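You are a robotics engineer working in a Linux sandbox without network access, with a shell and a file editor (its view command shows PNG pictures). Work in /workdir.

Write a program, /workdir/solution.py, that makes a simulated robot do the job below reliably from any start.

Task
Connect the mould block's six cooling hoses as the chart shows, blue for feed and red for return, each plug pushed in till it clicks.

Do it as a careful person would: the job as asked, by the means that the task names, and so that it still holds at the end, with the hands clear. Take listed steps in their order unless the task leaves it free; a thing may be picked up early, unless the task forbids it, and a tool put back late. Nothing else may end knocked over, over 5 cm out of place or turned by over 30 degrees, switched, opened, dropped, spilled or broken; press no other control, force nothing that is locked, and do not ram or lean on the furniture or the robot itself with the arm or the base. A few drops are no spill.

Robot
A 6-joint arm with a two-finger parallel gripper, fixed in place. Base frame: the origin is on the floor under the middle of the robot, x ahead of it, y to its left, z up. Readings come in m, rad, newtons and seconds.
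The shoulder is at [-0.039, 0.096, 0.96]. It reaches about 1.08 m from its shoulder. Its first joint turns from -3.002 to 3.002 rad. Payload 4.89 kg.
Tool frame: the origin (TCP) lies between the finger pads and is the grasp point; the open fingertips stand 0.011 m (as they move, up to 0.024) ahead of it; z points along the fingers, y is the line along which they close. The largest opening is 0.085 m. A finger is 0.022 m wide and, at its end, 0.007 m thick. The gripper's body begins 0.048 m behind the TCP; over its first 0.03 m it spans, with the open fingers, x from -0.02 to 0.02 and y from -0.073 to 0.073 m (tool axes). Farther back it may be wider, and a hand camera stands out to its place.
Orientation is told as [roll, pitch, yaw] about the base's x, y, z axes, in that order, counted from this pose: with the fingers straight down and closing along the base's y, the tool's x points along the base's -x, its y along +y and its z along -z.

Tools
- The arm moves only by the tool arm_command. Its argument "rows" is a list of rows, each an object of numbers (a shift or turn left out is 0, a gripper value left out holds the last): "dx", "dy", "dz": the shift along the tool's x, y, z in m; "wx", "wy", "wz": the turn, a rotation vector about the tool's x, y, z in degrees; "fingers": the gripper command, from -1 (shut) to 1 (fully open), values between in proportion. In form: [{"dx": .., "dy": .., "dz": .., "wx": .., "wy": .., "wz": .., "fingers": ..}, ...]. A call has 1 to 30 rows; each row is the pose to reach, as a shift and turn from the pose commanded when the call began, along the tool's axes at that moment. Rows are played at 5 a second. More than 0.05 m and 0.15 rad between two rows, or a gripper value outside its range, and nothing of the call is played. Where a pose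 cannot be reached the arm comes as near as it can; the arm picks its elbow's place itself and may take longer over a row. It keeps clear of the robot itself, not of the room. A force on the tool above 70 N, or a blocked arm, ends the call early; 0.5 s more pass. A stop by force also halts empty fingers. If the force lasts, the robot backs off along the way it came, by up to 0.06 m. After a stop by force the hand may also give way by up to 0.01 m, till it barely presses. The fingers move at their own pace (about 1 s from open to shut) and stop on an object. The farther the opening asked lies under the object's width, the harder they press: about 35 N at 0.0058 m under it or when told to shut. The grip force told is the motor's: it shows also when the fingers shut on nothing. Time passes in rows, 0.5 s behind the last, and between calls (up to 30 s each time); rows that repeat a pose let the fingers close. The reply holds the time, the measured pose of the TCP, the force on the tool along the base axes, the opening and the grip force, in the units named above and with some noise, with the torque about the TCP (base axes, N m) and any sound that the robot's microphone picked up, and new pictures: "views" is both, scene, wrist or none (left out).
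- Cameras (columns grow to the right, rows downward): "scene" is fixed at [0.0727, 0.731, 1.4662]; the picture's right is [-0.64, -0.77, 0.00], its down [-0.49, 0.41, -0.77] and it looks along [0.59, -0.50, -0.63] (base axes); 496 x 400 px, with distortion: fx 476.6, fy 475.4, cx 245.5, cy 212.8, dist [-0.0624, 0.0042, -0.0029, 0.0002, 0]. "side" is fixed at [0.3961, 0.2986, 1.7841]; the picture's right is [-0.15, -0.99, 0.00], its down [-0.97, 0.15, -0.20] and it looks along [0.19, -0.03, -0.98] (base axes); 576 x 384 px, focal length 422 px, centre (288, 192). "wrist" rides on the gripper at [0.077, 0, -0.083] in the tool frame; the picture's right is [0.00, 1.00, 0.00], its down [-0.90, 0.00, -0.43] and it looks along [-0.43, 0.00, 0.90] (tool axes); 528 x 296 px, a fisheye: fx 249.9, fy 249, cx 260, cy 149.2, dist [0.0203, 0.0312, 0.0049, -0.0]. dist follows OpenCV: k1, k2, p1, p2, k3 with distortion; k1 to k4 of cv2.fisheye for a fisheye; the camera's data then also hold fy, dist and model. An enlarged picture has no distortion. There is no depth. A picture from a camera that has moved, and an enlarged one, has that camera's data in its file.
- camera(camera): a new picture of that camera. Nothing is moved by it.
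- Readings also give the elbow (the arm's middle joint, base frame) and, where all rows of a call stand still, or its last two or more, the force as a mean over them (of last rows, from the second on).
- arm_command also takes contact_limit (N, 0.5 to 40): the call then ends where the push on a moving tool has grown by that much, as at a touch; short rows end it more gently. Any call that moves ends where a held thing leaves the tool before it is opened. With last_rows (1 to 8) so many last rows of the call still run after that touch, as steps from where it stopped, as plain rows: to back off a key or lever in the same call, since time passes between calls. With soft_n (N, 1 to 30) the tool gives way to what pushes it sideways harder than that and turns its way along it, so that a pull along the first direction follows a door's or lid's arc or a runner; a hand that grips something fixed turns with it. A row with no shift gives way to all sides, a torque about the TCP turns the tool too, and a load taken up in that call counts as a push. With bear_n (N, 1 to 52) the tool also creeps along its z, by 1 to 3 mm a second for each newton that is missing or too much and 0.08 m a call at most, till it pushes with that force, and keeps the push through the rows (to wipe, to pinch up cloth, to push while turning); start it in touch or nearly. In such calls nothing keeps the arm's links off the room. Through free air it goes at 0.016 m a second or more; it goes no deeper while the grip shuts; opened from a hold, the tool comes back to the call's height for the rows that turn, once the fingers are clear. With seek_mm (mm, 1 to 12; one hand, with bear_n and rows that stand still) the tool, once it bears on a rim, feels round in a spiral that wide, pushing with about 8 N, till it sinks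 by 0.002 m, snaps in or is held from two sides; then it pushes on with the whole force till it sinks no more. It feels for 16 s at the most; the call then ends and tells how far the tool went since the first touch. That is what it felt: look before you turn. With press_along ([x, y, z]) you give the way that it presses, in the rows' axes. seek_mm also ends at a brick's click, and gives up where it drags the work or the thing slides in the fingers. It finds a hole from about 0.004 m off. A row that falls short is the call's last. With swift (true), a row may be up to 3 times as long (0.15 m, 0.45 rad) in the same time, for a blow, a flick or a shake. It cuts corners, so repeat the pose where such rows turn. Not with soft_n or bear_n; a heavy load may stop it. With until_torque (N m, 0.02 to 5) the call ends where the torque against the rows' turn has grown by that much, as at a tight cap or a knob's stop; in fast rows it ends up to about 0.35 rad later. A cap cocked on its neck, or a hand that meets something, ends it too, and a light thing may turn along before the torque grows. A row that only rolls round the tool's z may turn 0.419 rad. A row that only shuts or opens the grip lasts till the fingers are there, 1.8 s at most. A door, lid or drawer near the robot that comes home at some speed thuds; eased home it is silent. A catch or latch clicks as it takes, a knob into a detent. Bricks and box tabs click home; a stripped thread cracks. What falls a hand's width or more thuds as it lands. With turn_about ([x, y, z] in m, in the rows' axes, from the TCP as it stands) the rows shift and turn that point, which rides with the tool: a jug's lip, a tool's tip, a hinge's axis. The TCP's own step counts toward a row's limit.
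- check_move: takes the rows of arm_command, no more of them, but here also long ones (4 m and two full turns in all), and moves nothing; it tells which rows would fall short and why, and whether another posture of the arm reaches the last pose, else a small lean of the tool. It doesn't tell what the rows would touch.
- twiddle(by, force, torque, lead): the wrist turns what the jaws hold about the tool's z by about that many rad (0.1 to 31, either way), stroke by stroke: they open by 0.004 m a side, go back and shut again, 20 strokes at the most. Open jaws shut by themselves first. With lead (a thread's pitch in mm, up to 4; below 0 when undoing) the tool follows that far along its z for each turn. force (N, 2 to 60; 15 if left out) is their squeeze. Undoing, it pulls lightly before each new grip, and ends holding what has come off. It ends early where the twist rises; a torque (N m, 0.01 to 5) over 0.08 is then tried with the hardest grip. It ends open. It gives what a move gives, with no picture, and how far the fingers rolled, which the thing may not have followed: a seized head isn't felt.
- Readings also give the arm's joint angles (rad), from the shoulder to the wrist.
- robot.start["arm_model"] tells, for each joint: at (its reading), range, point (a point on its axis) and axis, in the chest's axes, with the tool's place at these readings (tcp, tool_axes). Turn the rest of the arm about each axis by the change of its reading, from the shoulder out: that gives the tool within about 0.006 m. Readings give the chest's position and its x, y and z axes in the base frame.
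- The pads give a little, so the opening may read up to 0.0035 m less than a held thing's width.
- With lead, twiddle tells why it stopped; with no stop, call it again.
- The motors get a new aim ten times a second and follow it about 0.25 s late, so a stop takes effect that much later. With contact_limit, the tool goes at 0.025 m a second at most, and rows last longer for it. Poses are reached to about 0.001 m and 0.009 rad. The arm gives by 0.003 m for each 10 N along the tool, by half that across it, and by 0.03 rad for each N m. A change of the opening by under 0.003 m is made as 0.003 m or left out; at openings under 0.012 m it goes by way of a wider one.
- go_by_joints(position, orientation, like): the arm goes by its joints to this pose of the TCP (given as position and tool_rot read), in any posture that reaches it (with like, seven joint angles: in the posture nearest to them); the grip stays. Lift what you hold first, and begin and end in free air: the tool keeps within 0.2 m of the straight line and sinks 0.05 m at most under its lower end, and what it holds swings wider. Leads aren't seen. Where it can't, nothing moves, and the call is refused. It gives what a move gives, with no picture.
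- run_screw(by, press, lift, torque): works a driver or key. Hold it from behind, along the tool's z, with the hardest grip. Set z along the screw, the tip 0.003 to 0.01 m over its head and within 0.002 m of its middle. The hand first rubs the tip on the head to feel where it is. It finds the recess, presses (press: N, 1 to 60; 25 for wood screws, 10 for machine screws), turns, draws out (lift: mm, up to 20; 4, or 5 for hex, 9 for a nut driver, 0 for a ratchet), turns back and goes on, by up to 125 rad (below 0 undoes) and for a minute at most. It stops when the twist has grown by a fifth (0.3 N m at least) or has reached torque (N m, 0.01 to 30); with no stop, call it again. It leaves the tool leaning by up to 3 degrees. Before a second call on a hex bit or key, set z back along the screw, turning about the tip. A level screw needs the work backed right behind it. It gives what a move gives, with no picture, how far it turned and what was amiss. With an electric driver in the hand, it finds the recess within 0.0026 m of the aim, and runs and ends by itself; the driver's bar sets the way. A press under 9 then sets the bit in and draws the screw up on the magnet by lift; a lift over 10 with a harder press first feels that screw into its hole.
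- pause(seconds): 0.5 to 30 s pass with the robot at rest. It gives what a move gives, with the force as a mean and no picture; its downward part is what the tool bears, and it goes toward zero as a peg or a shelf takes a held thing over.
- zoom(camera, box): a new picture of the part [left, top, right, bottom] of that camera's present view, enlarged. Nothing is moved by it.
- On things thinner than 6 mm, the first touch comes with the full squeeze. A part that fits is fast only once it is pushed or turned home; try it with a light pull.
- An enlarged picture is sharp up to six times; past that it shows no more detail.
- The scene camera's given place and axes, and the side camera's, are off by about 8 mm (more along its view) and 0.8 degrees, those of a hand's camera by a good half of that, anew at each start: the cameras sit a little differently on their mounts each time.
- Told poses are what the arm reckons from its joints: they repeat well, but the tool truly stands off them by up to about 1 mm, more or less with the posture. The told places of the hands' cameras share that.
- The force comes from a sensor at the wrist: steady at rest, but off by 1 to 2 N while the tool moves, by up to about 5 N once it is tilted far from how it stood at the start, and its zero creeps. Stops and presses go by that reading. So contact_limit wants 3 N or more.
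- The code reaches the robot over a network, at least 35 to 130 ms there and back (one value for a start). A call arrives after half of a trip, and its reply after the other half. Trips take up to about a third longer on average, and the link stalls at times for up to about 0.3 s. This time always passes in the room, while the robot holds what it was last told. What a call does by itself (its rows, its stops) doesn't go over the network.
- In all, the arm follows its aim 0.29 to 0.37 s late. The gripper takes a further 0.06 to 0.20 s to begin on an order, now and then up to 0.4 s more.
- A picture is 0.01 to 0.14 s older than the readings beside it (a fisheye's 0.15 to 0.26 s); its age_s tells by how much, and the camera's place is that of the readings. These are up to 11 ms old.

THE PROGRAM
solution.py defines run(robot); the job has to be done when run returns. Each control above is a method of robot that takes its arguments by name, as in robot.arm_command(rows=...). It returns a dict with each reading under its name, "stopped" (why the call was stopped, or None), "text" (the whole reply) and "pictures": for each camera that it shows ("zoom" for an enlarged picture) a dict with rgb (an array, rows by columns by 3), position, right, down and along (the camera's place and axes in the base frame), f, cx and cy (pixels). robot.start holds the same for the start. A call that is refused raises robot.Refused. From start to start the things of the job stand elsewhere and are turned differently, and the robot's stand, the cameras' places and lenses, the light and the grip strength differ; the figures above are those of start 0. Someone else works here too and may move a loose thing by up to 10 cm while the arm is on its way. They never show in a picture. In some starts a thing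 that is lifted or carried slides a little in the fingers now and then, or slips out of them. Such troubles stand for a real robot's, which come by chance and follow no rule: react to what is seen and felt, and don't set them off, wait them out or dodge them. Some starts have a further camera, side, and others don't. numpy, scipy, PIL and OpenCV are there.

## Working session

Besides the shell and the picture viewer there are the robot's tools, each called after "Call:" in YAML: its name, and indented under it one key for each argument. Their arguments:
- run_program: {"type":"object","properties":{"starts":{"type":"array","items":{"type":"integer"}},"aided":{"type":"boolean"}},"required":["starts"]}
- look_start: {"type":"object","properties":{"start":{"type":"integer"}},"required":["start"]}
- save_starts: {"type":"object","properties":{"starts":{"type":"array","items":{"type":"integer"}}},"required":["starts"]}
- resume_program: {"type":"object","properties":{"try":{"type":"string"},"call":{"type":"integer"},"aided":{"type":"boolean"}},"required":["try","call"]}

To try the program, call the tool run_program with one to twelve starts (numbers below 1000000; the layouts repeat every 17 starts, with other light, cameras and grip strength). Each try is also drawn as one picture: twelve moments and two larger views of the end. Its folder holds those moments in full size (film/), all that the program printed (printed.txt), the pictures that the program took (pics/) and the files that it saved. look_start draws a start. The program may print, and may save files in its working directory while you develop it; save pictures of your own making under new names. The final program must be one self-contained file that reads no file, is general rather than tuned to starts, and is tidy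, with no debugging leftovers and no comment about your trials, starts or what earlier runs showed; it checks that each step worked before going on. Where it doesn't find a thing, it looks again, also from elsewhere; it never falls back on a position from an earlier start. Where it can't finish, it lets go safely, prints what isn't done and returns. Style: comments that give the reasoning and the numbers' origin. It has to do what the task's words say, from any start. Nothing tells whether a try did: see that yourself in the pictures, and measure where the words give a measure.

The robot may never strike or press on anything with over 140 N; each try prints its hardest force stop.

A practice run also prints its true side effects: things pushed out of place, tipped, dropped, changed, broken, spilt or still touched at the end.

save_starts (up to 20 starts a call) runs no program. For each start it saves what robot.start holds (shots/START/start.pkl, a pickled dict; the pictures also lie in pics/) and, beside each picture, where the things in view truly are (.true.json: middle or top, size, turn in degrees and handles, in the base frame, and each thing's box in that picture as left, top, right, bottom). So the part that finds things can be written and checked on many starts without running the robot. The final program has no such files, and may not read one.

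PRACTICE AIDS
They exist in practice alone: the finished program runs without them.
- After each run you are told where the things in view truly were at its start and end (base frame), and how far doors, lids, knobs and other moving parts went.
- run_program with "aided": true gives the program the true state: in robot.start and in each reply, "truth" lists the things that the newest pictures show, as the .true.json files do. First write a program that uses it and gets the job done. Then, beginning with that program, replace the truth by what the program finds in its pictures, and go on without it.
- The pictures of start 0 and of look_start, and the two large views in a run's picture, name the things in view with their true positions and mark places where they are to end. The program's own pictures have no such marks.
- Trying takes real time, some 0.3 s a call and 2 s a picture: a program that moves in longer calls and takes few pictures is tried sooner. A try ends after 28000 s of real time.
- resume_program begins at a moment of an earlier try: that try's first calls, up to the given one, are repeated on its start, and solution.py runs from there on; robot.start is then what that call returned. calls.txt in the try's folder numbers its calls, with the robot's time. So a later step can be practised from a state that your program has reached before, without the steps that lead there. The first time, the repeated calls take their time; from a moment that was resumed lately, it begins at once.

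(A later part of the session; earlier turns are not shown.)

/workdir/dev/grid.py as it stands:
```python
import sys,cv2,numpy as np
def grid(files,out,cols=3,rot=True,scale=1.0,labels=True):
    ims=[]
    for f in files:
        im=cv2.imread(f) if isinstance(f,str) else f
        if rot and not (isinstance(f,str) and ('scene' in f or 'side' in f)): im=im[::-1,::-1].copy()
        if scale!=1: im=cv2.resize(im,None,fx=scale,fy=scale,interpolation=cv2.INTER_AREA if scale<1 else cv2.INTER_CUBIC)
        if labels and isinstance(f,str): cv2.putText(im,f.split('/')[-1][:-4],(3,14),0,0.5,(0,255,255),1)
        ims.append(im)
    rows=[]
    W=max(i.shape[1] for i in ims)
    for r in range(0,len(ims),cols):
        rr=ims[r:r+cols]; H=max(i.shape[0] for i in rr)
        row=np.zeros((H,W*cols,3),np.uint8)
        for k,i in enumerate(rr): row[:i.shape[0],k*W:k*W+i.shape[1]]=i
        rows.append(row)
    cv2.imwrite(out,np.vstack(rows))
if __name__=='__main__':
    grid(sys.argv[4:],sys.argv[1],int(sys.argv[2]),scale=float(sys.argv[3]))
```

```bash
cd /workdir && cat dev/t_weave.py dev/replay.py dev/resume.py; ls runs; ls runs/029*; cat dev/build.py
```

```text
exec(open('/workdir/dev/replay.py').read().split("if __name__")[0])
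def look_at(run,call,believed=()):
    rig,trim,F,calls,kinds=replay(run)
    i=[n for n,t in calls].index(call)
    V=[]
    for p in F[i:i+3]:
        v=View(pic(p),trim)
        axes=np.array([[0,1,0],[-0.9,0,-0.43],[-0.43,0,0.9]]); u,_,vt=np.linalg.svd(axes); axes=u@vt
        raw=View(pic(p)); R=raw.axes.T@axes
        V.append(mask_fingers(v,(raw.origin-R@CAMERA_AT,R),0.085))
    return rig,V,find_hoses(rig,V,believed)
def report(plugs,colour):
    H=[p for k,p in enumerate(plugs) if p.colour==colour and p.mate and p.mate not in plugs[:k] and not(p.socket and p.tethered)]
    for a,b in itertools.combinations(H,2):
        apart=cdist(a.hose[:,:2],b.hose[:,:2]); lab,c=ndimage.label(apart<STEP,np.ones((3,3)))
        h=lambda x:ndimage.gaussian_filter1d(x[:,2],4)
        X=[(m*5,t*5,round(1000*(h(a.hose)[m]-h(b.hose)[t]),1),round(1000*(a.hose[m,2]-b.hose[t,2]),1)) for m,t in ndimage.minimum_position(apart,lab,range(1,c+1))]
        if X: print('   ',a.centre[:2],a.socket or a.mate.socket,b.centre[:2],b.socket or b.mate.socket,[tuple(map(float,x)) for x in X])
if __name__=='__main__':
    for call in (360,414,445,612):
        rig,V,P=look_at('029_start217',call); print(call,[(p.socket or 'o')+('?' if not p.mate else p.mate.socket or 'o') for p in P if p.colour=='blue']); report(P,'blue')
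    for run in ('021_start47','024_start64','025_start115','024_start37','025_start105','024_start58','025_start109','021_start41'):
        print(run); seen=set()
        for n,k,P in looks(run):
            if n<30: report(P,'red')
            if sum(p.colour=='blue' and not p.socket and bool(p.mate) for p in P)==6 and 'b' not in seen: seen.add('b'); report(P,'blue')
"""replay.py run t0 t1 : looks of a try without recorder, from its pictures"""
exec(open('/workdir/dev/lib.py').read())
import json
def pic(p):
    P=json.load(open(p[:-4]+'.json')); P['rgb']=cv2.imread(p)[:,:,::-1].copy(); return P
def replay(run):
    d=f'/workdir/runs/{run}'
    F=sorted(glob.glob(d+'/pics/*zoom*.png'),key=lambda p:int(p.split('/')[-1].split('_')[0]))
    calls=[(int(l.split()[0]),float(l.split()[1])) for l in open(d+'/calls.txt') if l.split()[-1]=='zoom']
    Z=[pic(p) for p in F[:7]]; rows={}
    for P,part in zip(Z,['feed']*2+['block']*3+['return']*2):
        r=socket_row(View(P),part)
        if r is not None: rows.setdefault(part,[]).append(r)
    rig,trim=adjust(Z,[np.mean(r,0) for r in rows.values()])
    kinds=[round(json.load(open(p[:-4]+'.json'))['f']) for p in F]
    return rig,trim,F,calls,kinds
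if __name__=='__main__':
    run,t0,t1=sys.argv[1],float(sys.argv[2]),float(sys.argv[3])
    rig,trim,F,calls,kinds=replay(run)
    wide=min(kinds); names={k:n for k,n in zip(sorted(set(kinds)),'WFNH')}
    ims=[]; k=0; seq=[]
    for p,(n,t),kind in zip(F,calls,kinds):
        k=k+1 if kind==wide else 0
        if t0<=t<=t1:
            if kind!=wide or k%3==1: seq.append(f'{names[kind]}{n}')
            if k%3==2:
                im=cv2.resize(cv2.imread(p),None,fx=0.6,fy=0.6,interpolation=cv2.INTER_AREA); cv2.putText(im,f'{n} {t:.0f}s',(4,16),0,0.5,(255,255,255)); ims.append(im)
    print(' '.join(seq)); grid(ims,'view/g.png',4,rot=False)
"""resume.py run main.py : build solution.py for resume_program; main.py defines main(robot, arm, rig)"""
import sys,subprocess
exec(open('/workdir/dev/lib.py').read())
run,main=sys.argv[1:3]
import os
src=run
while not os.path.exists(f'/workdir/runs/{src}/rig.pkl'): raise SystemExit('no rig')
s=load(run,False)[0][3]; rig,trim=rig_of_run(run)
txt=open(main).read()+f'''

def run(robot):
    class Fake:
        start = dict(robot.start, arm_model={s["arm_model"]!r}, pictures=dict(wrist=dict(rgb=np.zeros((296, 528, 3)))))
    Fake.start["chest position"] = {s["chest position"]!r}
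    if "position" not in Fake.start:
        Fake.start.update({{k: v for k, v in robot.pause(seconds=0.5).items() if k != "pictures"}})
    arm = Arm(Fake)
    arm.robot, arm.trim = robot, np.array({list(map(float,trim))!r})
    rig = Rig(np.array({np.array(list(rig.middles.values())).tolist()!r}), {list(map(float,rig.headings.values()))!r})
    keep_rig(rig, arm)
    REC.first = Fake.start
    main(robot, arm, rig)
LINKS = [Link("blue", *p) for p in ("1B", "2C", "3A")] + [Link("red", *p) for p in ("D6", "E4", "F5")]
'''
open('/workdir/dev/_main.py','w').write(txt)
subprocess.run(['python3','/workdir/dev/build.py','/workdir/dev/_main.py'])
002_start0
003_start0
004_start0
005_start0
006_start0
007_start0
008_start0
009_start0
009_start13
009_start7
010_start0
010_start10
010_start11
010_start13
010_start15
010_start2
010_start3
010_start4
010_start6
010_start7
010_start8
010_start9
011_start0
012_start0
012_start9
013_start0
013_start10
013_start2
013_start7
014_start10
015_start10
016_start10
017_start10
018_start0
018_start10
018_start2
018_start7
019_start20
019_start21
019_start23
019_start24
019_start25
019_start30
020_start18
020_start22
020_start26
020_start28
020_start29
020_start30
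020_start31
020_start32
020_start33
020_start40
021_start39
021_start41
021_start47
021_start48
021_start50
022_start50
023_start48
024_start34
024_start36
024_start37
024_start38
024_start42
024_start44
024_start49
024_start57
024_start58
024_start64
025_start103
025_start105
025_start107
025_start109
025_start111
025_start113
025_start114
025_start115
025_start116
025_start118
026_start0
026_start1
026_start11
026_start2
026_start4
026_start6
026_start8
026_start9
027_start1
027_start13
027_start15
027_start16
028_start200
028_start201
028_start202
028_start203
028_start204
028_start205
028_start206
028_start207
028_start208
028_start209
028_start210
028_start211
029_start206
029_start212
029_start213
029_start214
029_start215
029_start216
029_start217
029_start218
029_start219
029_start220
029_start221
029_start222
runs/029_start206:
calls.txt
film
film.png
pics
printed.txt
solution.py

runs/029_start212:
calls.txt
film
film.png
pics
printed.txt
solution.py

runs/029_start213:
calls.txt
film
film.png
pics
printed.txt
solution.py

runs/029_start214:
calls.txt
film
film.png
pics
printed.txt
solution.py

runs/029_start215:
calls.txt
film
film.png
pics
printed.txt
solution.py

runs/029_start216:
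calls.txt
film
film.png
pics
printed.txt
solution.py

runs/029_start217:
calls.txt
film
film.png
pics
printed.txt
solution.py

runs/029_start218:
calls.txt
film
film.png
pics
printed.txt
solution.py

runs/029_start219:
calls.txt
film
film.png
pics
printed.txt
solution.py

runs/029_start220:
calls.txt
film
film.png
pics
printed.txt
solution.py

runs/029_start221:
calls.txt
film
film.png
pics
printed.txt
solution.py

runs/029_start222:
calls.txt
film
film.png
pics
printed.txt
solution.py
"""python3 dev/build.py [main.py|-] [--final]: join the parts into solution.py"""
import sys,glob
parts=sorted(glob.glob('/workdir/src/*.py'))
s=''.join(open(p).read() for p in parts)
args=[a for a in sys.argv[1:] if not a.startswith('--')]
if '--final' in sys.argv:
    s=''.join(l for l in s.splitlines(True) if not l.rstrip().endswith('#D'))
else:
    for a in args: s+='\n\n'+open(a).read()
    s+=open('/workdir/dev/rec.py').read()
compile(s,'solution.py','exec')
open('/workdir/solution.py','w').write(s); print(len(s.splitlines()),'lines')
```

```bash
cd /workdir && time python3 dev/t_weave.py 2>&1 | grep -v "^note\|^ *$" | tail -50
```

```text
360 ['oo', 'oo', 'oo', 'oo', 'oo', 'oo']
    [0.5182 0.221 ] None [0.5677 0.3336] None [(70.0, 75.0, 4.1, 4.2), (125.0, 255.0, -5.2, -5.5), (205.0, 300.0, 10.0, 12.5), (255.0, 40.0, 18.1, 21.3)]
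414 ['1B', 'B1', 'oo', 'oo', 'oo', 'oo']
    [0.4959 0.2219] None [0.5561 0.3791] None [(75.0, 295.0, 20.0, 23.5), (125.0, 35.0, 7.8, 6.6), (205.0, 80.0, -0.7, -2.0), (255.0, 265.0, 7.0, 7.2)]
445 ['1B', 'B1', 'Co', 'oo', 'oo', 'oC']
    [0.6894 0.2186] C [0.4465 0.2076] None [(105.0, 225.0, -16.2, -15.7), (155.0, 70.0, -4.2, -7.3), (225.0, 125.0, 2.1, 6.3), (260.0, 170.0, -13.1, -14.8)]
612 ['1B', 'B1', 'oo', 'oo', 'oo', 'oo']
    [0.4407 0.289 ] None [0.5237 0.5394] None [(95.0, 160.0, -9.1, -9.8), (125.0, 195.0, -0.9, 1.9), (170.0, 235.0, -5.2, -6.3), (210.0, 105.0, -25.2, -27.1)]
021_start47
    [0.5562 0.3779] None [0.5182 0.22  ] None [(35.0, 205.0, -8.5, -10.4), (80.0, 125.0, 6.7, 8.1), (255.0, 70.0, -4.0, -4.2), (290.0, 255.0, -17.4, -19.7)]
024_start64
    [0.5182 0.2212] None [0.5673 0.3338] None [(70.0, 75.0, 1.4, 2.4), (125.0, 250.0, -7.1, -8.7), (205.0, 295.0, 9.3, 12.3), (255.0, 40.0, 16.6, 17.5)]
025_start115
    [0.5566 0.3784] None [0.5184 0.2203] None [(35.0, 205.0, -9.3, -11.2), (80.0, 125.0, 3.3, 3.4), (260.0, 70.0, -3.7, -3.8), (295.0, 255.0, -17.7, -19.6)]
024_start37
    [0.6931 0.0642] None [ 0.8047 -0.0199] None [(30.0, 215.0, 13.0, 12.8), (85.0, 145.0, 22.0, 24.0), (270.0, 175.0, 4.9, 5.6), (310.0, 220.0, 5.0, 5.0)]
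025_start105
    [0.8069 0.0292] None [0.6931 0.0631] None [(110.0, 310.0, -7.4, -7.4), (115.0, 25.0, -14.4, -13.7), (155.0, 270.0, -7.2, -8.4), (190.0, 90.0, -24.3, -26.2)]
024_start58
    [0.7349 0.389 ] None [0.7656 0.4696] None [(50.0, 35.0, 5.5, 3.9), (110.0, 275.0, 10.3, 11.4), (210.0, 225.0, 8.4, 8.4), (275.0, 75.0, 4.6, 4.1)]
025_start109
    [0.743  0.5208] None [0.734  0.3871] None [(45.0, 105.0, -8.4, -7.0), (95.0, 215.0, -7.8, -7.6), (250.0, 270.0, -6.1, -5.1), (295.0, 50.0, -6.3, -5.6)]
021_start41
    [0.7437 0.5203] None [0.7347 0.3864] None [(45.0, 105.0, -10.1, -11.1), (95.0, 215.0, -7.4, -6.4), (250.0, 270.0, -8.0, -9.3), (295.0, 50.0, -7.6, -6.2)]
real	0m10.585s
user	0m10.633s
sys	0m0.191s
```

```bash
cd /workdir && for r in 021_start47 024_start64 025_start115 027_start13; do echo == $r; grep -E "FIRST|ASIDE|SECOND|UNPLUG|MISHAP|HOME|DOUBT|option|place" runs/$r/printed.txt | cut -c1-220 | tail -42; done 2>&1 | head -170
```

```text
== 021_start47
== 024_start64
== 025_start115
== 027_start13
```

```bash
cd /workdir && cat dev/sum.py dev/rec.py dev/lib.py dev/plan.py; ls runs/025_start115 runs/024_start64; python3 dev/sum.py 025 | grep -A14 115 | cut -c1-400
```

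```text
"""sum.py run-prefix : short account of runs"""
import sys,glob,re
for d in sorted(glob.glob(f'/workdir/runs/{sys.argv[1]}*'),key=lambda d:int(d.split('start')[1])):
    out=[]
    for l in open(d+'/notes.txt'):
        n=l.split(']')[0][1:]; w=l.split('] ',1)[1].split()
        if not w: continue
        if w[0]=='FIRST': out.append(f'{w[1]}({float(w[-1])*1000:.0f})')
        elif w[0]=='SECOND':
            v=[float(x) for x in re.findall(r'-?\d+\.\d*',l.split('lies')[1])]; out.append(f'{w[1]}<{v[1]*1000:.0f},{-v[0]*1000:.0f}>')
        elif w[0]=='HOME' and w[2]!='True': out.append('NOCLICK')
        elif w[0]=='MISHAP': out.append(f'MISHAP@{n}[{" ".join(w[1:])[:38]}]')
        elif w[0]=='SEEK': out.append(f'SEEK@{n}:{w[1]}>{w[2]}')
        elif w[0] in('PUSH','UNPLUG'): out.append(f'{w[0]}@{n}:'+'/'.join(w[1:]))
        elif w[0] in('DOUBT','ASIDE','DROPPED'): out.append(f'{w[0].upper()}@{n}')
        elif w[0]=='entry' and abs(float(re.findall(r'-?\d+\.\d*',l)[0]))>5: out.append(f'BLOCKED@{n}')
        elif 'heard' in l and w[0]!='push' and not l.rstrip().endswith('heard: snap'): out.append(f'@{n}:'+l.split('heard')[1].strip(': \n'))
    print(d.split('/')[-1],' '.join(out),'|',open(d+'/printed.txt').read().strip()[-40:].replace('\n',' '))


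import pickle as _pk, time as _tm
np.set_printoptions(precision=4, suppress=True, linewidth=220)
class _Rec:
    def __init__(s, robot):
        s._r = robot; s.start = robot.start; s.Refused = robot.Refused; s.n = 0
        s._f = open('log.pkl', 'wb'); s._put('start', {}, robot.start)
    def _put(s, name, args, o):
        o = dict(o)
        if 'pictures' in o:
            o['pictures'] = {k: dict(P, rgb=cv2.imencode('.png', np.asarray(P['rgb']))[1]) for k, P in o['pictures'].items()}
        _pk.dump((s.n, name, args, o), s._f); s._f.flush(); s.n += 1
    def __getattr__(s, name):
        def call(**kw):
            o = getattr(s._r, name)(**kw)
            s._put(name, kw, o)
            if name == 'arm_command' and (o['stopped'] or 'heard' in o['text']):
                note(f"    t={o['t']} F={o.get('mean force') or o['ft_force']} w={o['width']}", o['stopped'] or '', *[l for l in o['text'].splitlines() if l.startswith('heard')])
            return o
        return call
_run = run
def run(robot):
    global REC
    REC = _Rec(robot)
    _run(REC)
_notes = open('notes.txt', 'w')
def note(*a):
    print(f'[{REC.n}]', *a, file=_notes, flush=True)
def keep_rig(rig, arm):
    _pk.dump((list(rig.middles.values()), list(rig.headings.values()), arm.trim), open('rig.pkl', 'wb'))
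_looks = open('looks.pkl', 'wb')
def keep(views, plugs):
    _pk.dump((REC.n, len(views), [dict(colour=p.colour, centre=p.centre, axis=p.axis, score=p.score, socket=p.socket, hose=p.hose,
              mate=plugs.index(p.mate) if p.mate in plugs else None) for p in plugs]), _looks); _looks.flush()
    nm = lambda p: '?' if p is None else p.socket or 'o'
    note('LOOK', *[p.colour[0] + nm(p) + nm(p.mate) for p in plugs if p.mate not in plugs or plugs.index(p) < plugs.index(p.mate)])
import glob,pickle,sys,time
sys.path.insert(0,'/workdir/dev')
from grid import grid
for _p in sorted(glob.glob('/workdir/src/*.py')): exec(compile(open(_p).read(),_p,'exec'))
np.set_printoptions(precision=4,suppress=True,linewidth=220)
def load(run,decode=True):
    out=[]
    f=open(glob.glob(f'/workdir/runs/{run}/log.pkl')[0],'rb')
    while True:
        try: n,name,args,o=pickle.load(f)
        except (EOFError,pickle.UnpicklingError): break
        if decode:
            for P in o.get('pictures',{}).values(): P['rgb']=cv2.imdecode(P['rgb'],1)
        out.append((n,name,args,o))
    return out
def zooms(L): return [(n,o['pictures']['zoom']) for n,name,a,o in L if name=='zoom']
def bgr(v): return np.ascontiguousarray(v.rgb[:,:,::-1])
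def rig_of_run(run):
    m,h,t=pickle.load(open(glob.glob(f'/workdir/runs/{run}/rig.pkl')[0],'rb')); return Rig(m,h),t
def draw(view,plugs,scale=1.5,extra=(),shape=None):
    im=cv2.resize(bgr(view),None,fx=scale,fy=scale,interpolation=cv2.INTER_CUBIC)
    P=lambda X:np.int32(((view.project(X)+0.5)*scale-0.5)*16)
    cols=[(0,255,255),(255,255,0),(255,0,255),(255,255,255),(0,160,255),(0,255,0)]*3; k=0; done=set()
    for p in plugs:
        if id(p) not in done:
            cv2.polylines(im,[P(p.hose)],False,cols[k] if p.mate else (0,0,0),1,cv2.LINE_AA,4); k+=1; done.add(id(p.mate))
        for uv in on_plug(view,p.centre[None],p.axis[None],(OUTLINES[1] if shape is None else shape)[:,0])[0]:
            cv2.circle(im,tuple(np.int32(((uv+0.5)*scale-0.5)*16)),8,(0,255,255) if p.socket is None else (0,255,0),-1,cv2.LINE_AA,4)
    for X in extra: cv2.circle(im,tuple(P(X)),40,(255,255,255),1,cv2.LINE_AA,4)
    return im

def note(*a): print(*a) if VERBOSE else 0
def keep(*a): pass
def looks(run):
    out=[]; f=open(glob.glob(f'/workdir/runs/{run}/looks.pkl')[0],'rb')
    while True:
        try: n,k,D=pickle.load(f)
        except EOFError: return out
        ps=[Plug(d['colour'],d['centre'],d['axis'],d['score']) for d in D]
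        for p,d in zip(ps,D): p.socket,p.hose,p.mate=d['socket'],d['hose'],None if d['mate'] is None else ps[d['mate']]
        out.append((n,k,ps))

def views_before(L,n,k,trim):
    out=[]; last=None
    for m,name,a,o in L:
        if m>=n: break
        if name=='zoom':
            pose=(np.array(last['position']),Rotation.from_euler('xyz',last['tool_rot']).as_matrix()@FINGERS_DOWN)
            out.append((o['pictures']['zoom'],pose,last['width']))
        elif 'position' in o: last=o
    return [mask_fingers(View(P,trim),pose,w) for P,pose,w in out[-k:]]
def summary(plugs):
    nm=lambda p:'?' if p is None else (p.socket or 'o')
    return ' '.join(p.colour[0]+nm(p)+nm(p.mate) for p in plugs if p.mate not in plugs or plugs.index(p)<plugs.index(p.mate))
"""plan.py run:call ... : plan view of what a look found (mm; x = along the face, y = out), with heights"""
exec(open('/workdir/dev/lib.py').read())
def plan(rig,plugs,title='',s0=-130,s1=660,k=1.0,extra=()):
    im=np.full((int(360*k),int((s1-s0)*k),3),235,np.uint8)
    def P(X):
        d=np.asarray(X)-rig.sockets['1']
        return np.int32(np.stack([(-1000*d@rig.left-s0)*k,(-1000*d@rig.ahead+25)*k],-1)*16)
    for o in (0,100,200,300): cv2.line(im,(0,int((o+25)*k)),(im.shape[1],int((o+25)*k)),(200,200,200))
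    for n,S in rig.sockets.items(): cv2.putText(im,n,tuple(P(S)//16+[-4,-5]),0,0.45,(0,0,0))
    segs=[]
    for p in plugs:
        if p.mate in plugs and plugs.index(p.mate)<plugs.index(p): continue
        for a,b in zip(p.hose[:-1],p.hose[1:]): segs.append((a[2],a,b,p.colour,0.007))
    for p in plugs:
        segs+= [(p.centre[2],p.at(-0.013),p.at(0.013),p.colour,0.012),(p.centre[2]-0.001,p.at(-0.023),p.at(0.029),'brass',0.007)]
    for z,a,b,c,w in sorted(segs,key=lambda s:s[0]):
        t=float(np.clip((z-rig.bench)/0.05,0,1.2))
        col={'blue':(120+110*t,170*t,60*t),'red':(60*t,150*t,130+100*t),'brass':(0,170,200)}[c]
        cv2.line(im,tuple(P(a)),tuple(P(b)),col,max(1,int(w*1000*k)),cv2.LINE_AA,4)
    for X in extra: cv2.circle(im,tuple(P(X)),60,(0,120,0),1,cv2.LINE_AA,4)
    cv2.putText(im,title,(4,im.shape[0]-6),0,0.5,(0,0,0))
    return im
if __name__=='__main__':
    ims=[]; cols=2; kw={}
    for a in sys.argv[1:]:
        if a[0]=='c': cols=int(a[1:]); continue
        if a[0]=='k': kw['k']=float(a[1:]); continue
        run,*ns=a.split(':'); rig,_=rig_of_run(run)
        for n,k,ps in looks(run):
            if not ns or str(n) in ns[0].split(','): ims.append(plan(rig,ps,f'{run}:{n}',**kw))
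    grid(ims,'view/g.png',cols,rot=False)
runs/024_start64:
calls.txt
film
film.png
log.pkl
looks.pkl
notes.txt
pics
printed.txt
rig.pkl
solution.py

runs/025_start115:
calls.txt
film
film.png
log.pkl
looks.pkl
notes.txt
pics
printed.txt
rig.pkl
solution.py
025_start115 6(80) D<90,34> E(-80) 4<-87,36> 5(100) ASIDE@132 5(100) F<99,39> B(105) 1<99,40> 2(-80) ASIDE@265 C(110) 2<130,70> 3(-55) ASIDE@339 3(-55) A<-72,35> |  hoses are connected as the chart shows.
025_start116 6(80) D<91,32> 4(65) E<76,32> BLOCKED@119 5(105) ASIDE@130 5(105) F<115,60> 1(-80) B<-93,35> C(110) 2<120,58> 3(-55) A<-58,26> |  hoses are connected as the chart shows.
025_start118 6(80) BLOCKED@40 D<91,34> 4(65) E<76,34> BLOCKED@118 5(110) ASIDE@129 5(110) F<113,60> 1(-80) B<-96,36> C(110) 2<118,65> 3(-50) A<-59,28> |  hoses are connected as the chart shows.
```

```bash
cd /workdir && for r in 021_start47 024_start64 025_start115 027_start13; do echo == $r; python3 dev/sum.py $r | cut -c1-500; grep -E "FIRST|ASIDE|SECOND|UNPLUG|MISHAP|DOUBT|option|place|LOOK" runs/$r/notes.txt | cut -c1-200 | awk -F'[][]' '$2>190' | head -36; done 2>&1 | head -120; python3 dev/plan.py 025_start115 c2 k1.0
```

```text
== 021_start47
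021_start47 D(-100) 6<-100,38> 4(65) E<80,35> F(-100) 5<-78,32> ASIDE@154 MISHAP@161[the fingers didn't shut on it] 5<-80,28> B(105) 1<97,44> 2(-80) ASIDE@251 C(110) 2<126,64> ASIDE@302 2<111,177> A(55) ASIDE@345 3(-55) A<-67,35> |  hoses are connected as the chart shows.
[192] LOOK boo rD6 rE4 rF5
[198] LOOK boo boo boo rD? rE?
[198]   option B [0.5769 0.4542 0.7499] cost 8.4 taking 0.0 landing 0.105 15.0 ridden 0.0 outlook 12.0
[198]   option 1 [0.5683 0.5034 0.7501] cost 8.4 taking 0.0 landing -0.08 14.6 ridden 0.0 outlook 12.0
[198]   option 1 [0.5562 0.3779 0.7507] cost 18.8 taking 0.0 landing -0.08 14.6 ridden 18.8 outlook 0.0
[198]   option B [0.5675 0.3326 0.75  ] cost 18.6 taking 0.0 landing 0.105 15.0 ridden 18.6 outlook 0.0
[198]   option B [0.5182 0.22   0.7503] cost 37.8 taking 15.0 landing 0.105 15.0 ridden 14.4 outlook 12.0
[198]   option 1 [0.496  0.2205 0.7513] cost 33.8 taking 15.0 landing -0.08 14.6 ridden 10.4 outlook 12.0
[198] FIRST B [0.5769 0.4542 0.7499] 0.105
[227] LOOK bBo boo boo rD? rEF
[227] SECOND 1 lies [-0.0445  0.0972 -0.0396] 0.51 -0.01 0.91
[251] LOOK b1B boo boo rD? rEF
[251]   option 2 [0.496  0.2202 0.7506] cost 33.1 taking 15.0 landing -0.08 14.6 ridden 10.4 outlook 11.0
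[251]   option C [0.5675 0.3327 0.7496] cost 33.6 taking 15.0 landing 0.11 7.6 ridden 18.6 outlook 0.0
[251]   option 2 [0.5562 0.3781 0.7502] cost 34.1 taking 15.0 landing -0.08 14.6 ridden 19.1 outlook 0.0
[251]   option C [0.5186 0.2199 0.7493] cost 37.1 taking 15.0 landing 0.11 7.6 ridden 14.4 outlook 11.0
[251] FIRST 2 [0.496  0.2202 0.7506] -0.08
[251] ASIDE [0.496  0.2202 0.7506] hose hold 7.3 0.121 [0.5071 0.3402 0.7586] -0.18 ([np.float64(0.20500000000000002)], [])
[257] place (np.float64(2.6), array([ -65.3641, -142.3395,  -13.9096]), 2.42)
[274] LOOK b1B boo boo rD? rE?
[274]   option 2 [0.5122 0.2944 0.7506] cost 9.9 taking 1.5 landing -0.08 14.6 ridden 0.0 outlook 12.0
[274]   option C [0.538  0.2758 0.75  ] cost 9.5 taking 1.1 landing 0.11 6.6 ridden 0.0 outlook 12.0
[274]   option 2 [0.5763 0.3426 0.7509] cost 17.7 taking 15.0 landing -0.08 14.6 ridden 0.0 outlook 0.0
[274]   option C [0.5685 0.3696 0.7494] cost 19.9 taking 15.0 landing 0.11 6.7 ridden 0.0 outlook 0.0
[274] FIRST C [0.538  0.2758 0.75  ] 0.11
[302] LOOK b1B bCo bo? bo? rD? rEF
[302] SECOND 2 lies [-0.0637  0.1259 -0.036 ] 0.62 0.31 0.83
[302] ASIDE [0.6384 0.3436 0.7532] hose hold 19.3 0.141 [0.5273 0.2641 0.7881] 0.11 ([], [])
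[308] place (np.float64(2.6), array([-15.9197, -75.6635, -43.4405]), 1.28)
[320] LOOK b1B bCo boo rD? rEF
[320] SECOND 2 lies [-0.177   0.1109 -0.0397] 1.56 0.07 0.84
[345] LOOK b1B b2C boo rD? rEF
[345]   option A [0.5745 0.372  0.7506] cost 21.3 taking 15.0 landing 0.055 1.3 ridden 0.0 outlook 0.0
[345]   option 3 [0.5762 0.3474 0.7505] cost 26.0 taking 15.0 landing -0.055 2.0 ridden 0.0 outlook 0.0
[345] FIRST A [0.5745 0.372  0.7506] 0.055
[345] ASIDE [0.5745 0.372  0.7506] hose hold 9.5 0.102 [0.4774 0.3414 0.7557] -0.03 ([], [np.float64(0.0), np.float64(0.325)])
== 024_start64
024_start64 6(80) BLOCKED@40 SEEK@42:5.6>9.6 D<92,37> E(-80) 4<-88,37> 5(105) ASIDE@130 5(105) F<104,43> BLOCKED@192 B(105) 1<97,41> C(110) ASIDE@262 DOUBT@283 DOUBT@289 DOUBT@301 2(-80) C<-1,29> ASIDE@341 UNPLUG@341:2 NOCLICK @349:pop C(110) 2<143,81> A(55) ASIDE@415 A(55) 3<52,28> |  hoses are connected as the chart shows.
[202] LOOK bo? bo? rD6 rE4 rF5
[208] LOOK boo boo boo rD? rE?
[208]   option B [0.5765 0.4553 0.7496] cost 8.4 taking 0.0 landing 0.105 15.0 ridden 0.0 outlook 12.0
[208]   option 1 [0.5678 0.5044 0.7496] cost 8.4 taking 0.0 landing -0.08 14.7 ridden 0.0 outlook 12.0
[208]   option B [0.5182 0.2212 0.7494] cost 37.8 taking 15.0 landing 0.105 15.0 ridden 14.4 outlook 12.0
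[208]   option B [0.5673 0.3338 0.7495] cost 18.6 taking 0.0 landing 0.105 15.0 ridden 18.6 outlook 0.0
[208]   option 1 [0.5559 0.3791 0.7502] cost 18.8 taking 0.0 landing -0.08 14.7 ridden 18.8 outlook 0.0
[208]   option 1 [0.496  0.2218 0.7506] cost 33.8 taking 15.0 landing -0.08 14.7 ridden 10.4 outlook 12.0
[208] FIRST B [0.5765 0.4553 0.7496] 0.105
[237] LOOK bBo boo boo rDE
[237] SECOND 1 lies [-0.0413  0.0968 -0.0392] 0.49 -0.01 0.9
[262] LOOK b1B boo boo rD? rE?
[262]   option 2 [0.5557 0.379  0.7499] cost 33.9 taking 15.0 landing -0.08 14.7 ridden 18.8 outlook 0.0
[262]   option C [0.5184 0.2213 0.7497] cost 37.8 taking 15.0 landing 0.11 7.0 ridden 14.4 outlook 12.0
[262]   option C [0.5671 0.3337 0.7497] cost 33.6 taking 15.0 landing 0.11 7.0 ridden 18.6 outlook 0.0
[262]   option 2 [0.4959 0.2216 0.7509] cost 33.8 taking 15.0 landing -0.08 14.7 ridden 10.4 outlook 12.0
[262] FIRST C [0.5671 0.3337 0.7497] 0.11
[262] ASIDE [0.5671 0.3337 0.7497] hose hold 14.9 0.132 [0.4402 0.2972 0.7442] -0.02 ([np.float64(0.04), np.float64(0.075), np.float64(0.295)], [])
[268] place (np.float64(11.0), array([29.1477, 63.3713,  0.    ]), 1.22)
[283] LOOK b1B boo bo? rDE
[283] DOUBT Link(colour='blue', left='2', right='C')
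[289] LOOK b1B boo bo? rDE
[289] DOUBT Link(colour='blue', left='2', right='C')
[301] LOOK b1B boo bo? rDE
[301] DOUBT Link(colour='blue', left='2', right='C')
[313] LOOK b1B boo bo? rD? rE4 rF5
[313]   option C [0.578  0.3045 0.7515] cost 26.6 taking 15.0 landing 0.11 6.6 ridden 11.6 outlook 0.0
[313]   option 2 [0.5661 0.2853 0.7513] cost 28.1 taking 15.0 landing -0.08 14.7 ridden 13.1 outlook 0.0
[313]   option 2 [0.4984 0.4477 0.7496] cost 13.4 taking 0.0 landing -0.08 14.7 ridden 0.0 outlook 12.0
[313] FIRST 2 [0.4984 0.4477 0.7496] -0.08
[341] LOOK b1B b2o boo rD? rE?
[341] SECOND C lies [-0.0291 -0.0007 -0.0381] 0.23 -0.03 0.63
[341] ASIDE [0.6775 0.4202 0.7506] hose hold -11.5 0.056 [0.6236 0.4049 0.7499] -0.0 ([], [])
[341] UNPLUG 2
[349] place (np.float64(2.1), array([-90.6821, 101.4182, -39.6208]), 0.02)
[362] LOOK b1B boo boo rD? rE?
== 025_start115
025_start115 6(80) D<90,34> E(-80) 4<-87,36> 5(100) ASIDE@132 5(100) F<99,39> B(105) 1<99,40> 2(-80) ASIDE@265 C(110) 2<130,70> 3(-55) ASIDE@339 3(-55) A<-72,35> |  hoses are connected as the chart shows.
[205] LOOK boo rD6 rE4 rF5
[211] LOOK boo boo boo rDE rF?
[211]   option B [0.5774 0.4549 0.7492] cost 8.4 taking 0.0 landing 0.105 15.0 ridden 0.0 outlook 12.0
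[211]   option 1 [0.5566 0.3784 0.7498] cost 18.8 taking 0.0 landing -0.08 14.7 ridden 18.8 outlook 0.0
[211]   option B [0.5184 0.2203 0.7495] cost 37.8 taking 15.0 landing 0.105 15.0 ridden 14.4 outlook 12.0
[211]   option 1 [0.5687 0.5044 0.7488] cost 8.4 taking 0.0 landing -0.08 14.7 ridden 0.0 outlook 12.0
[211]   option B [0.5679 0.333  0.749 ] cost 18.6 taking 0.0 landing 0.105 15.0 ridden 18.6 outlook 0.0
[211]   option 1 [0.4962 0.2208 0.7506] cost 33.8 taking 15.0 landing -0.08 14.7 ridden 10.4 outlook 12.0
[211] FIRST B [0.5774 0.4549 0.7492] 0.105
[239] LOOK bBo boo boo rD? rEF
[239] SECOND 1 lies [-0.0397  0.0991 -0.0397] 0.49 -0.02 0.89
[265] LOOK b1B boo boo rD? rE? rF?
[265]   option C [0.5677 0.3331 0.7491] cost 33.6 taking 15.0 landing 0.11 7.4 ridden 18.6 outlook 0.0
[265]   option 2 [0.5564 0.3785 0.7499] cost 33.9 taking 15.0 landing -0.08 14.6 ridden 18.8 outlook 0.0
[265]   option C [0.5186 0.2205 0.7495] cost 37.4 taking 15.0 landing 0.11 7.4 ridden 14.4 outlook 11.6
[265]   option 2 [0.4961 0.2209 0.7506] cost 33.4 taking 15.0 landing -0.08 14.6 ridden 10.4 outlook 11.6
[265] FIRST 2 [0.4961 0.2209 0.7506] -0.08
[265] ASIDE [0.4961 0.2209 0.7506] hose hold 9.1 0.122 [0.5071 0.3418 0.7603] -0.07 ([np.float64(0.20500000000000002)], [])
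[271] place (np.float64(2.4), array([ -65.1126, -144.107 ,  -15.8261]), 2.43)
[286] LOOK b1B boo boo rDE rF?
[286]   option 2 [0.5793 0.3667 0.7514] cost 15.0 taking 15.0 landing -0.08 14.6 ridden 0.0 outlook 0.0
[286]   option C [0.5525 0.2651 0.7498] cost 8.6 taking 0.0 landing 0.11 5.8 ridden 0.0 outlook 12.0
[286]   option 2 [0.5129 0.2969 0.7504] cost 10.2 taking 1.8 landing -0.08 14.6 ridden 0.0 outlook 12.0
[286]   option C [0.585  0.3428 0.7524] cost 17.5 taking 15.0 landing 0.11 6.9 ridden 0.0 outlook 0.0
[286] FIRST C [0.5525 0.2651 0.7498] 0.11
[314] LOOK b1B bCo boo rD? rE? rF?
[314] SECOND 2 lies [-0.0704  0.1305 -0.035 ] 0.68 0.3 0.8
[339] LOOK b1B b2C boo rDE rF?
[339]   option 3 [0.5788 0.3669 0.7527] cost 19.6 taking 15.0 landing -0.055 2.3 ridden 0.0 outlook 0.0
[339]   option A [0.5851 0.3442 0.7514] cost 23.8 taking 15.0 landing 0.055 0.8 ridden 0.0 outlook 0.0
[339] FIRST 3 [0.5788 0.3669 0.7527] -0.055
[339] ASIDE [0.5788 0.3669 0.7527] hose hold 8.8 0.106 [0.4743 0.3495 0.7445] -0.03 ([], [np.float64(0.005), np.float64(0.325), np.float64(0.335)])
[346] place (np.float64(1.5), array([-12.7117, -14.4475,   0.    ]), 0.99)
[359] LOOK b1B b2C boo rDE rF?
[359]   option 3 [0.515  0.4296 0.7504] cost 8.5 taking 0.0 landing -0.055 2.1 ridden 4.6 outlook 0.0
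[359]   option A [0.5703 0.3918 0.7503] cost 26.0 taking 15.0 landing 0.055 0.5 ridden 0.0 outlook 0.0
== 027_start13
027_start13  | C3AD6E4F5  -  1B2C3AD6E4F5  1B2C3AD6E4F5
```

View /workdir/view/g.png

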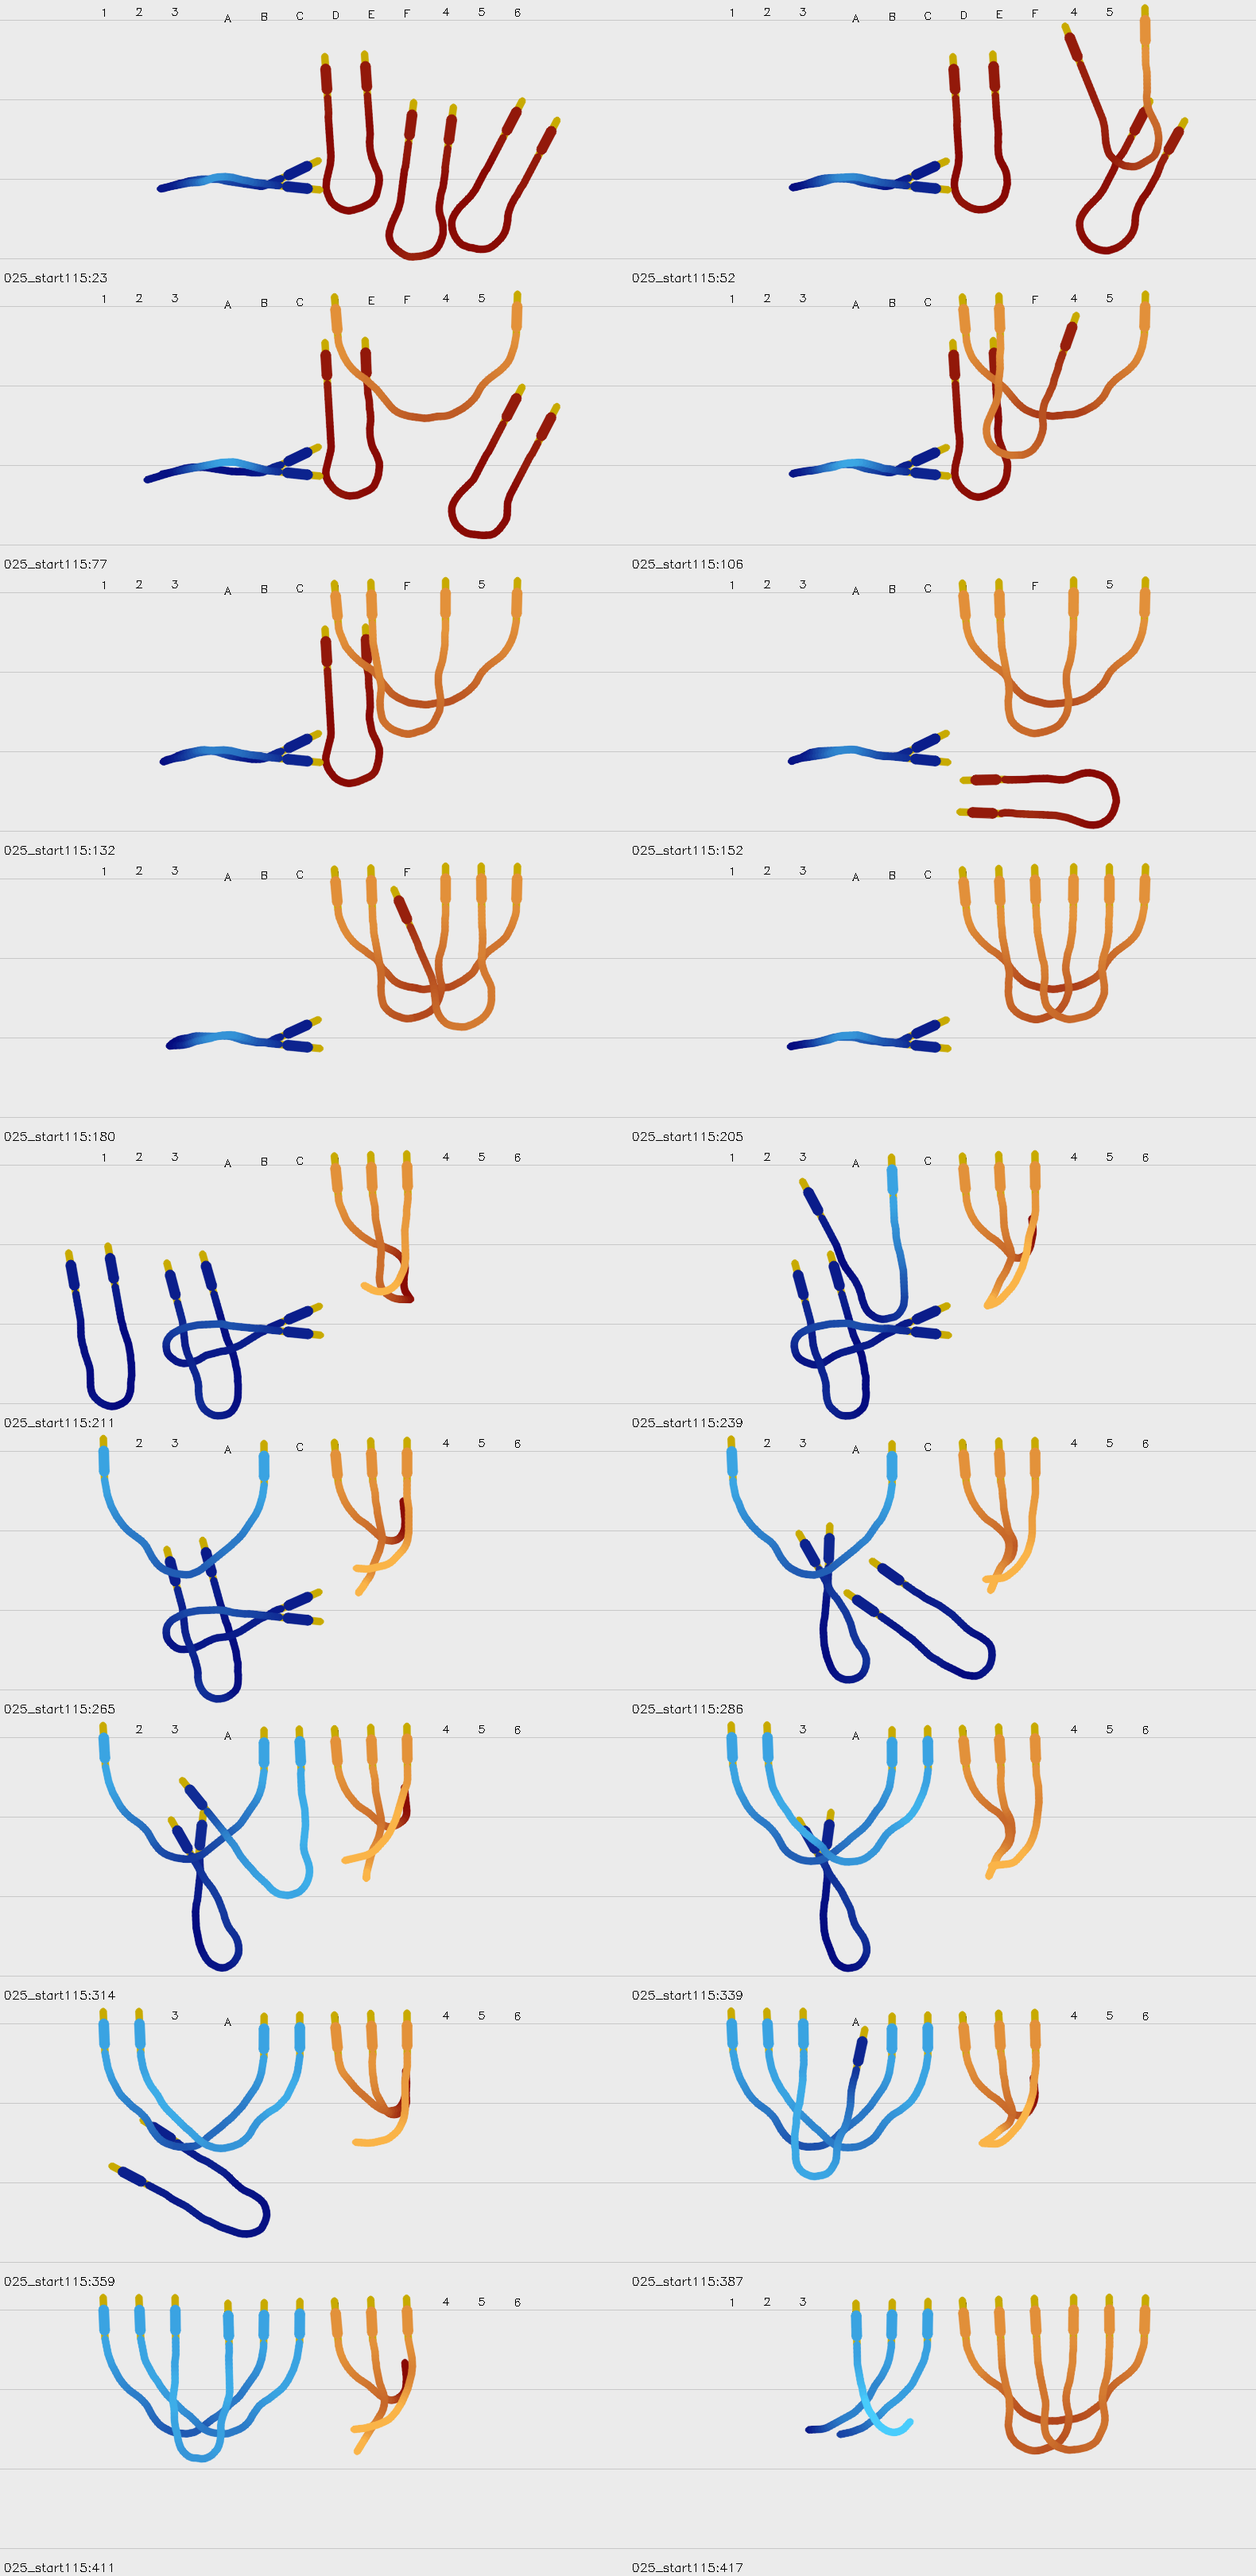

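```bash
cd /workdir && awk '$1==414||$1==445||$1==612||$1==640' runs/029_start217/calls.txt; tail -1 runs/029_start217/calls.txt; T0=$(awk '$1==412{print int($2)}' runs/029_start217/calls.txt); T1=$(awk '$1==660{print int($2)}' runs/029_start217/calls.txt); python3 dev/replay.py 029_start217 $T0 $T1
```

```text
414 827.0 s zoom
445 899.1 s zoom
612 1212.5 s zoom
640 1284.1 s zoom
1132 2014.1 s zoom
W414 N421 H434 W445 W458 W471 N478 H484 H493 W497 N504 H510 H520 W524 N531 H537 H546 W550 W563 N570 H576 H585 W589 N596 W612 W632 W638 W644 W650 W656
```

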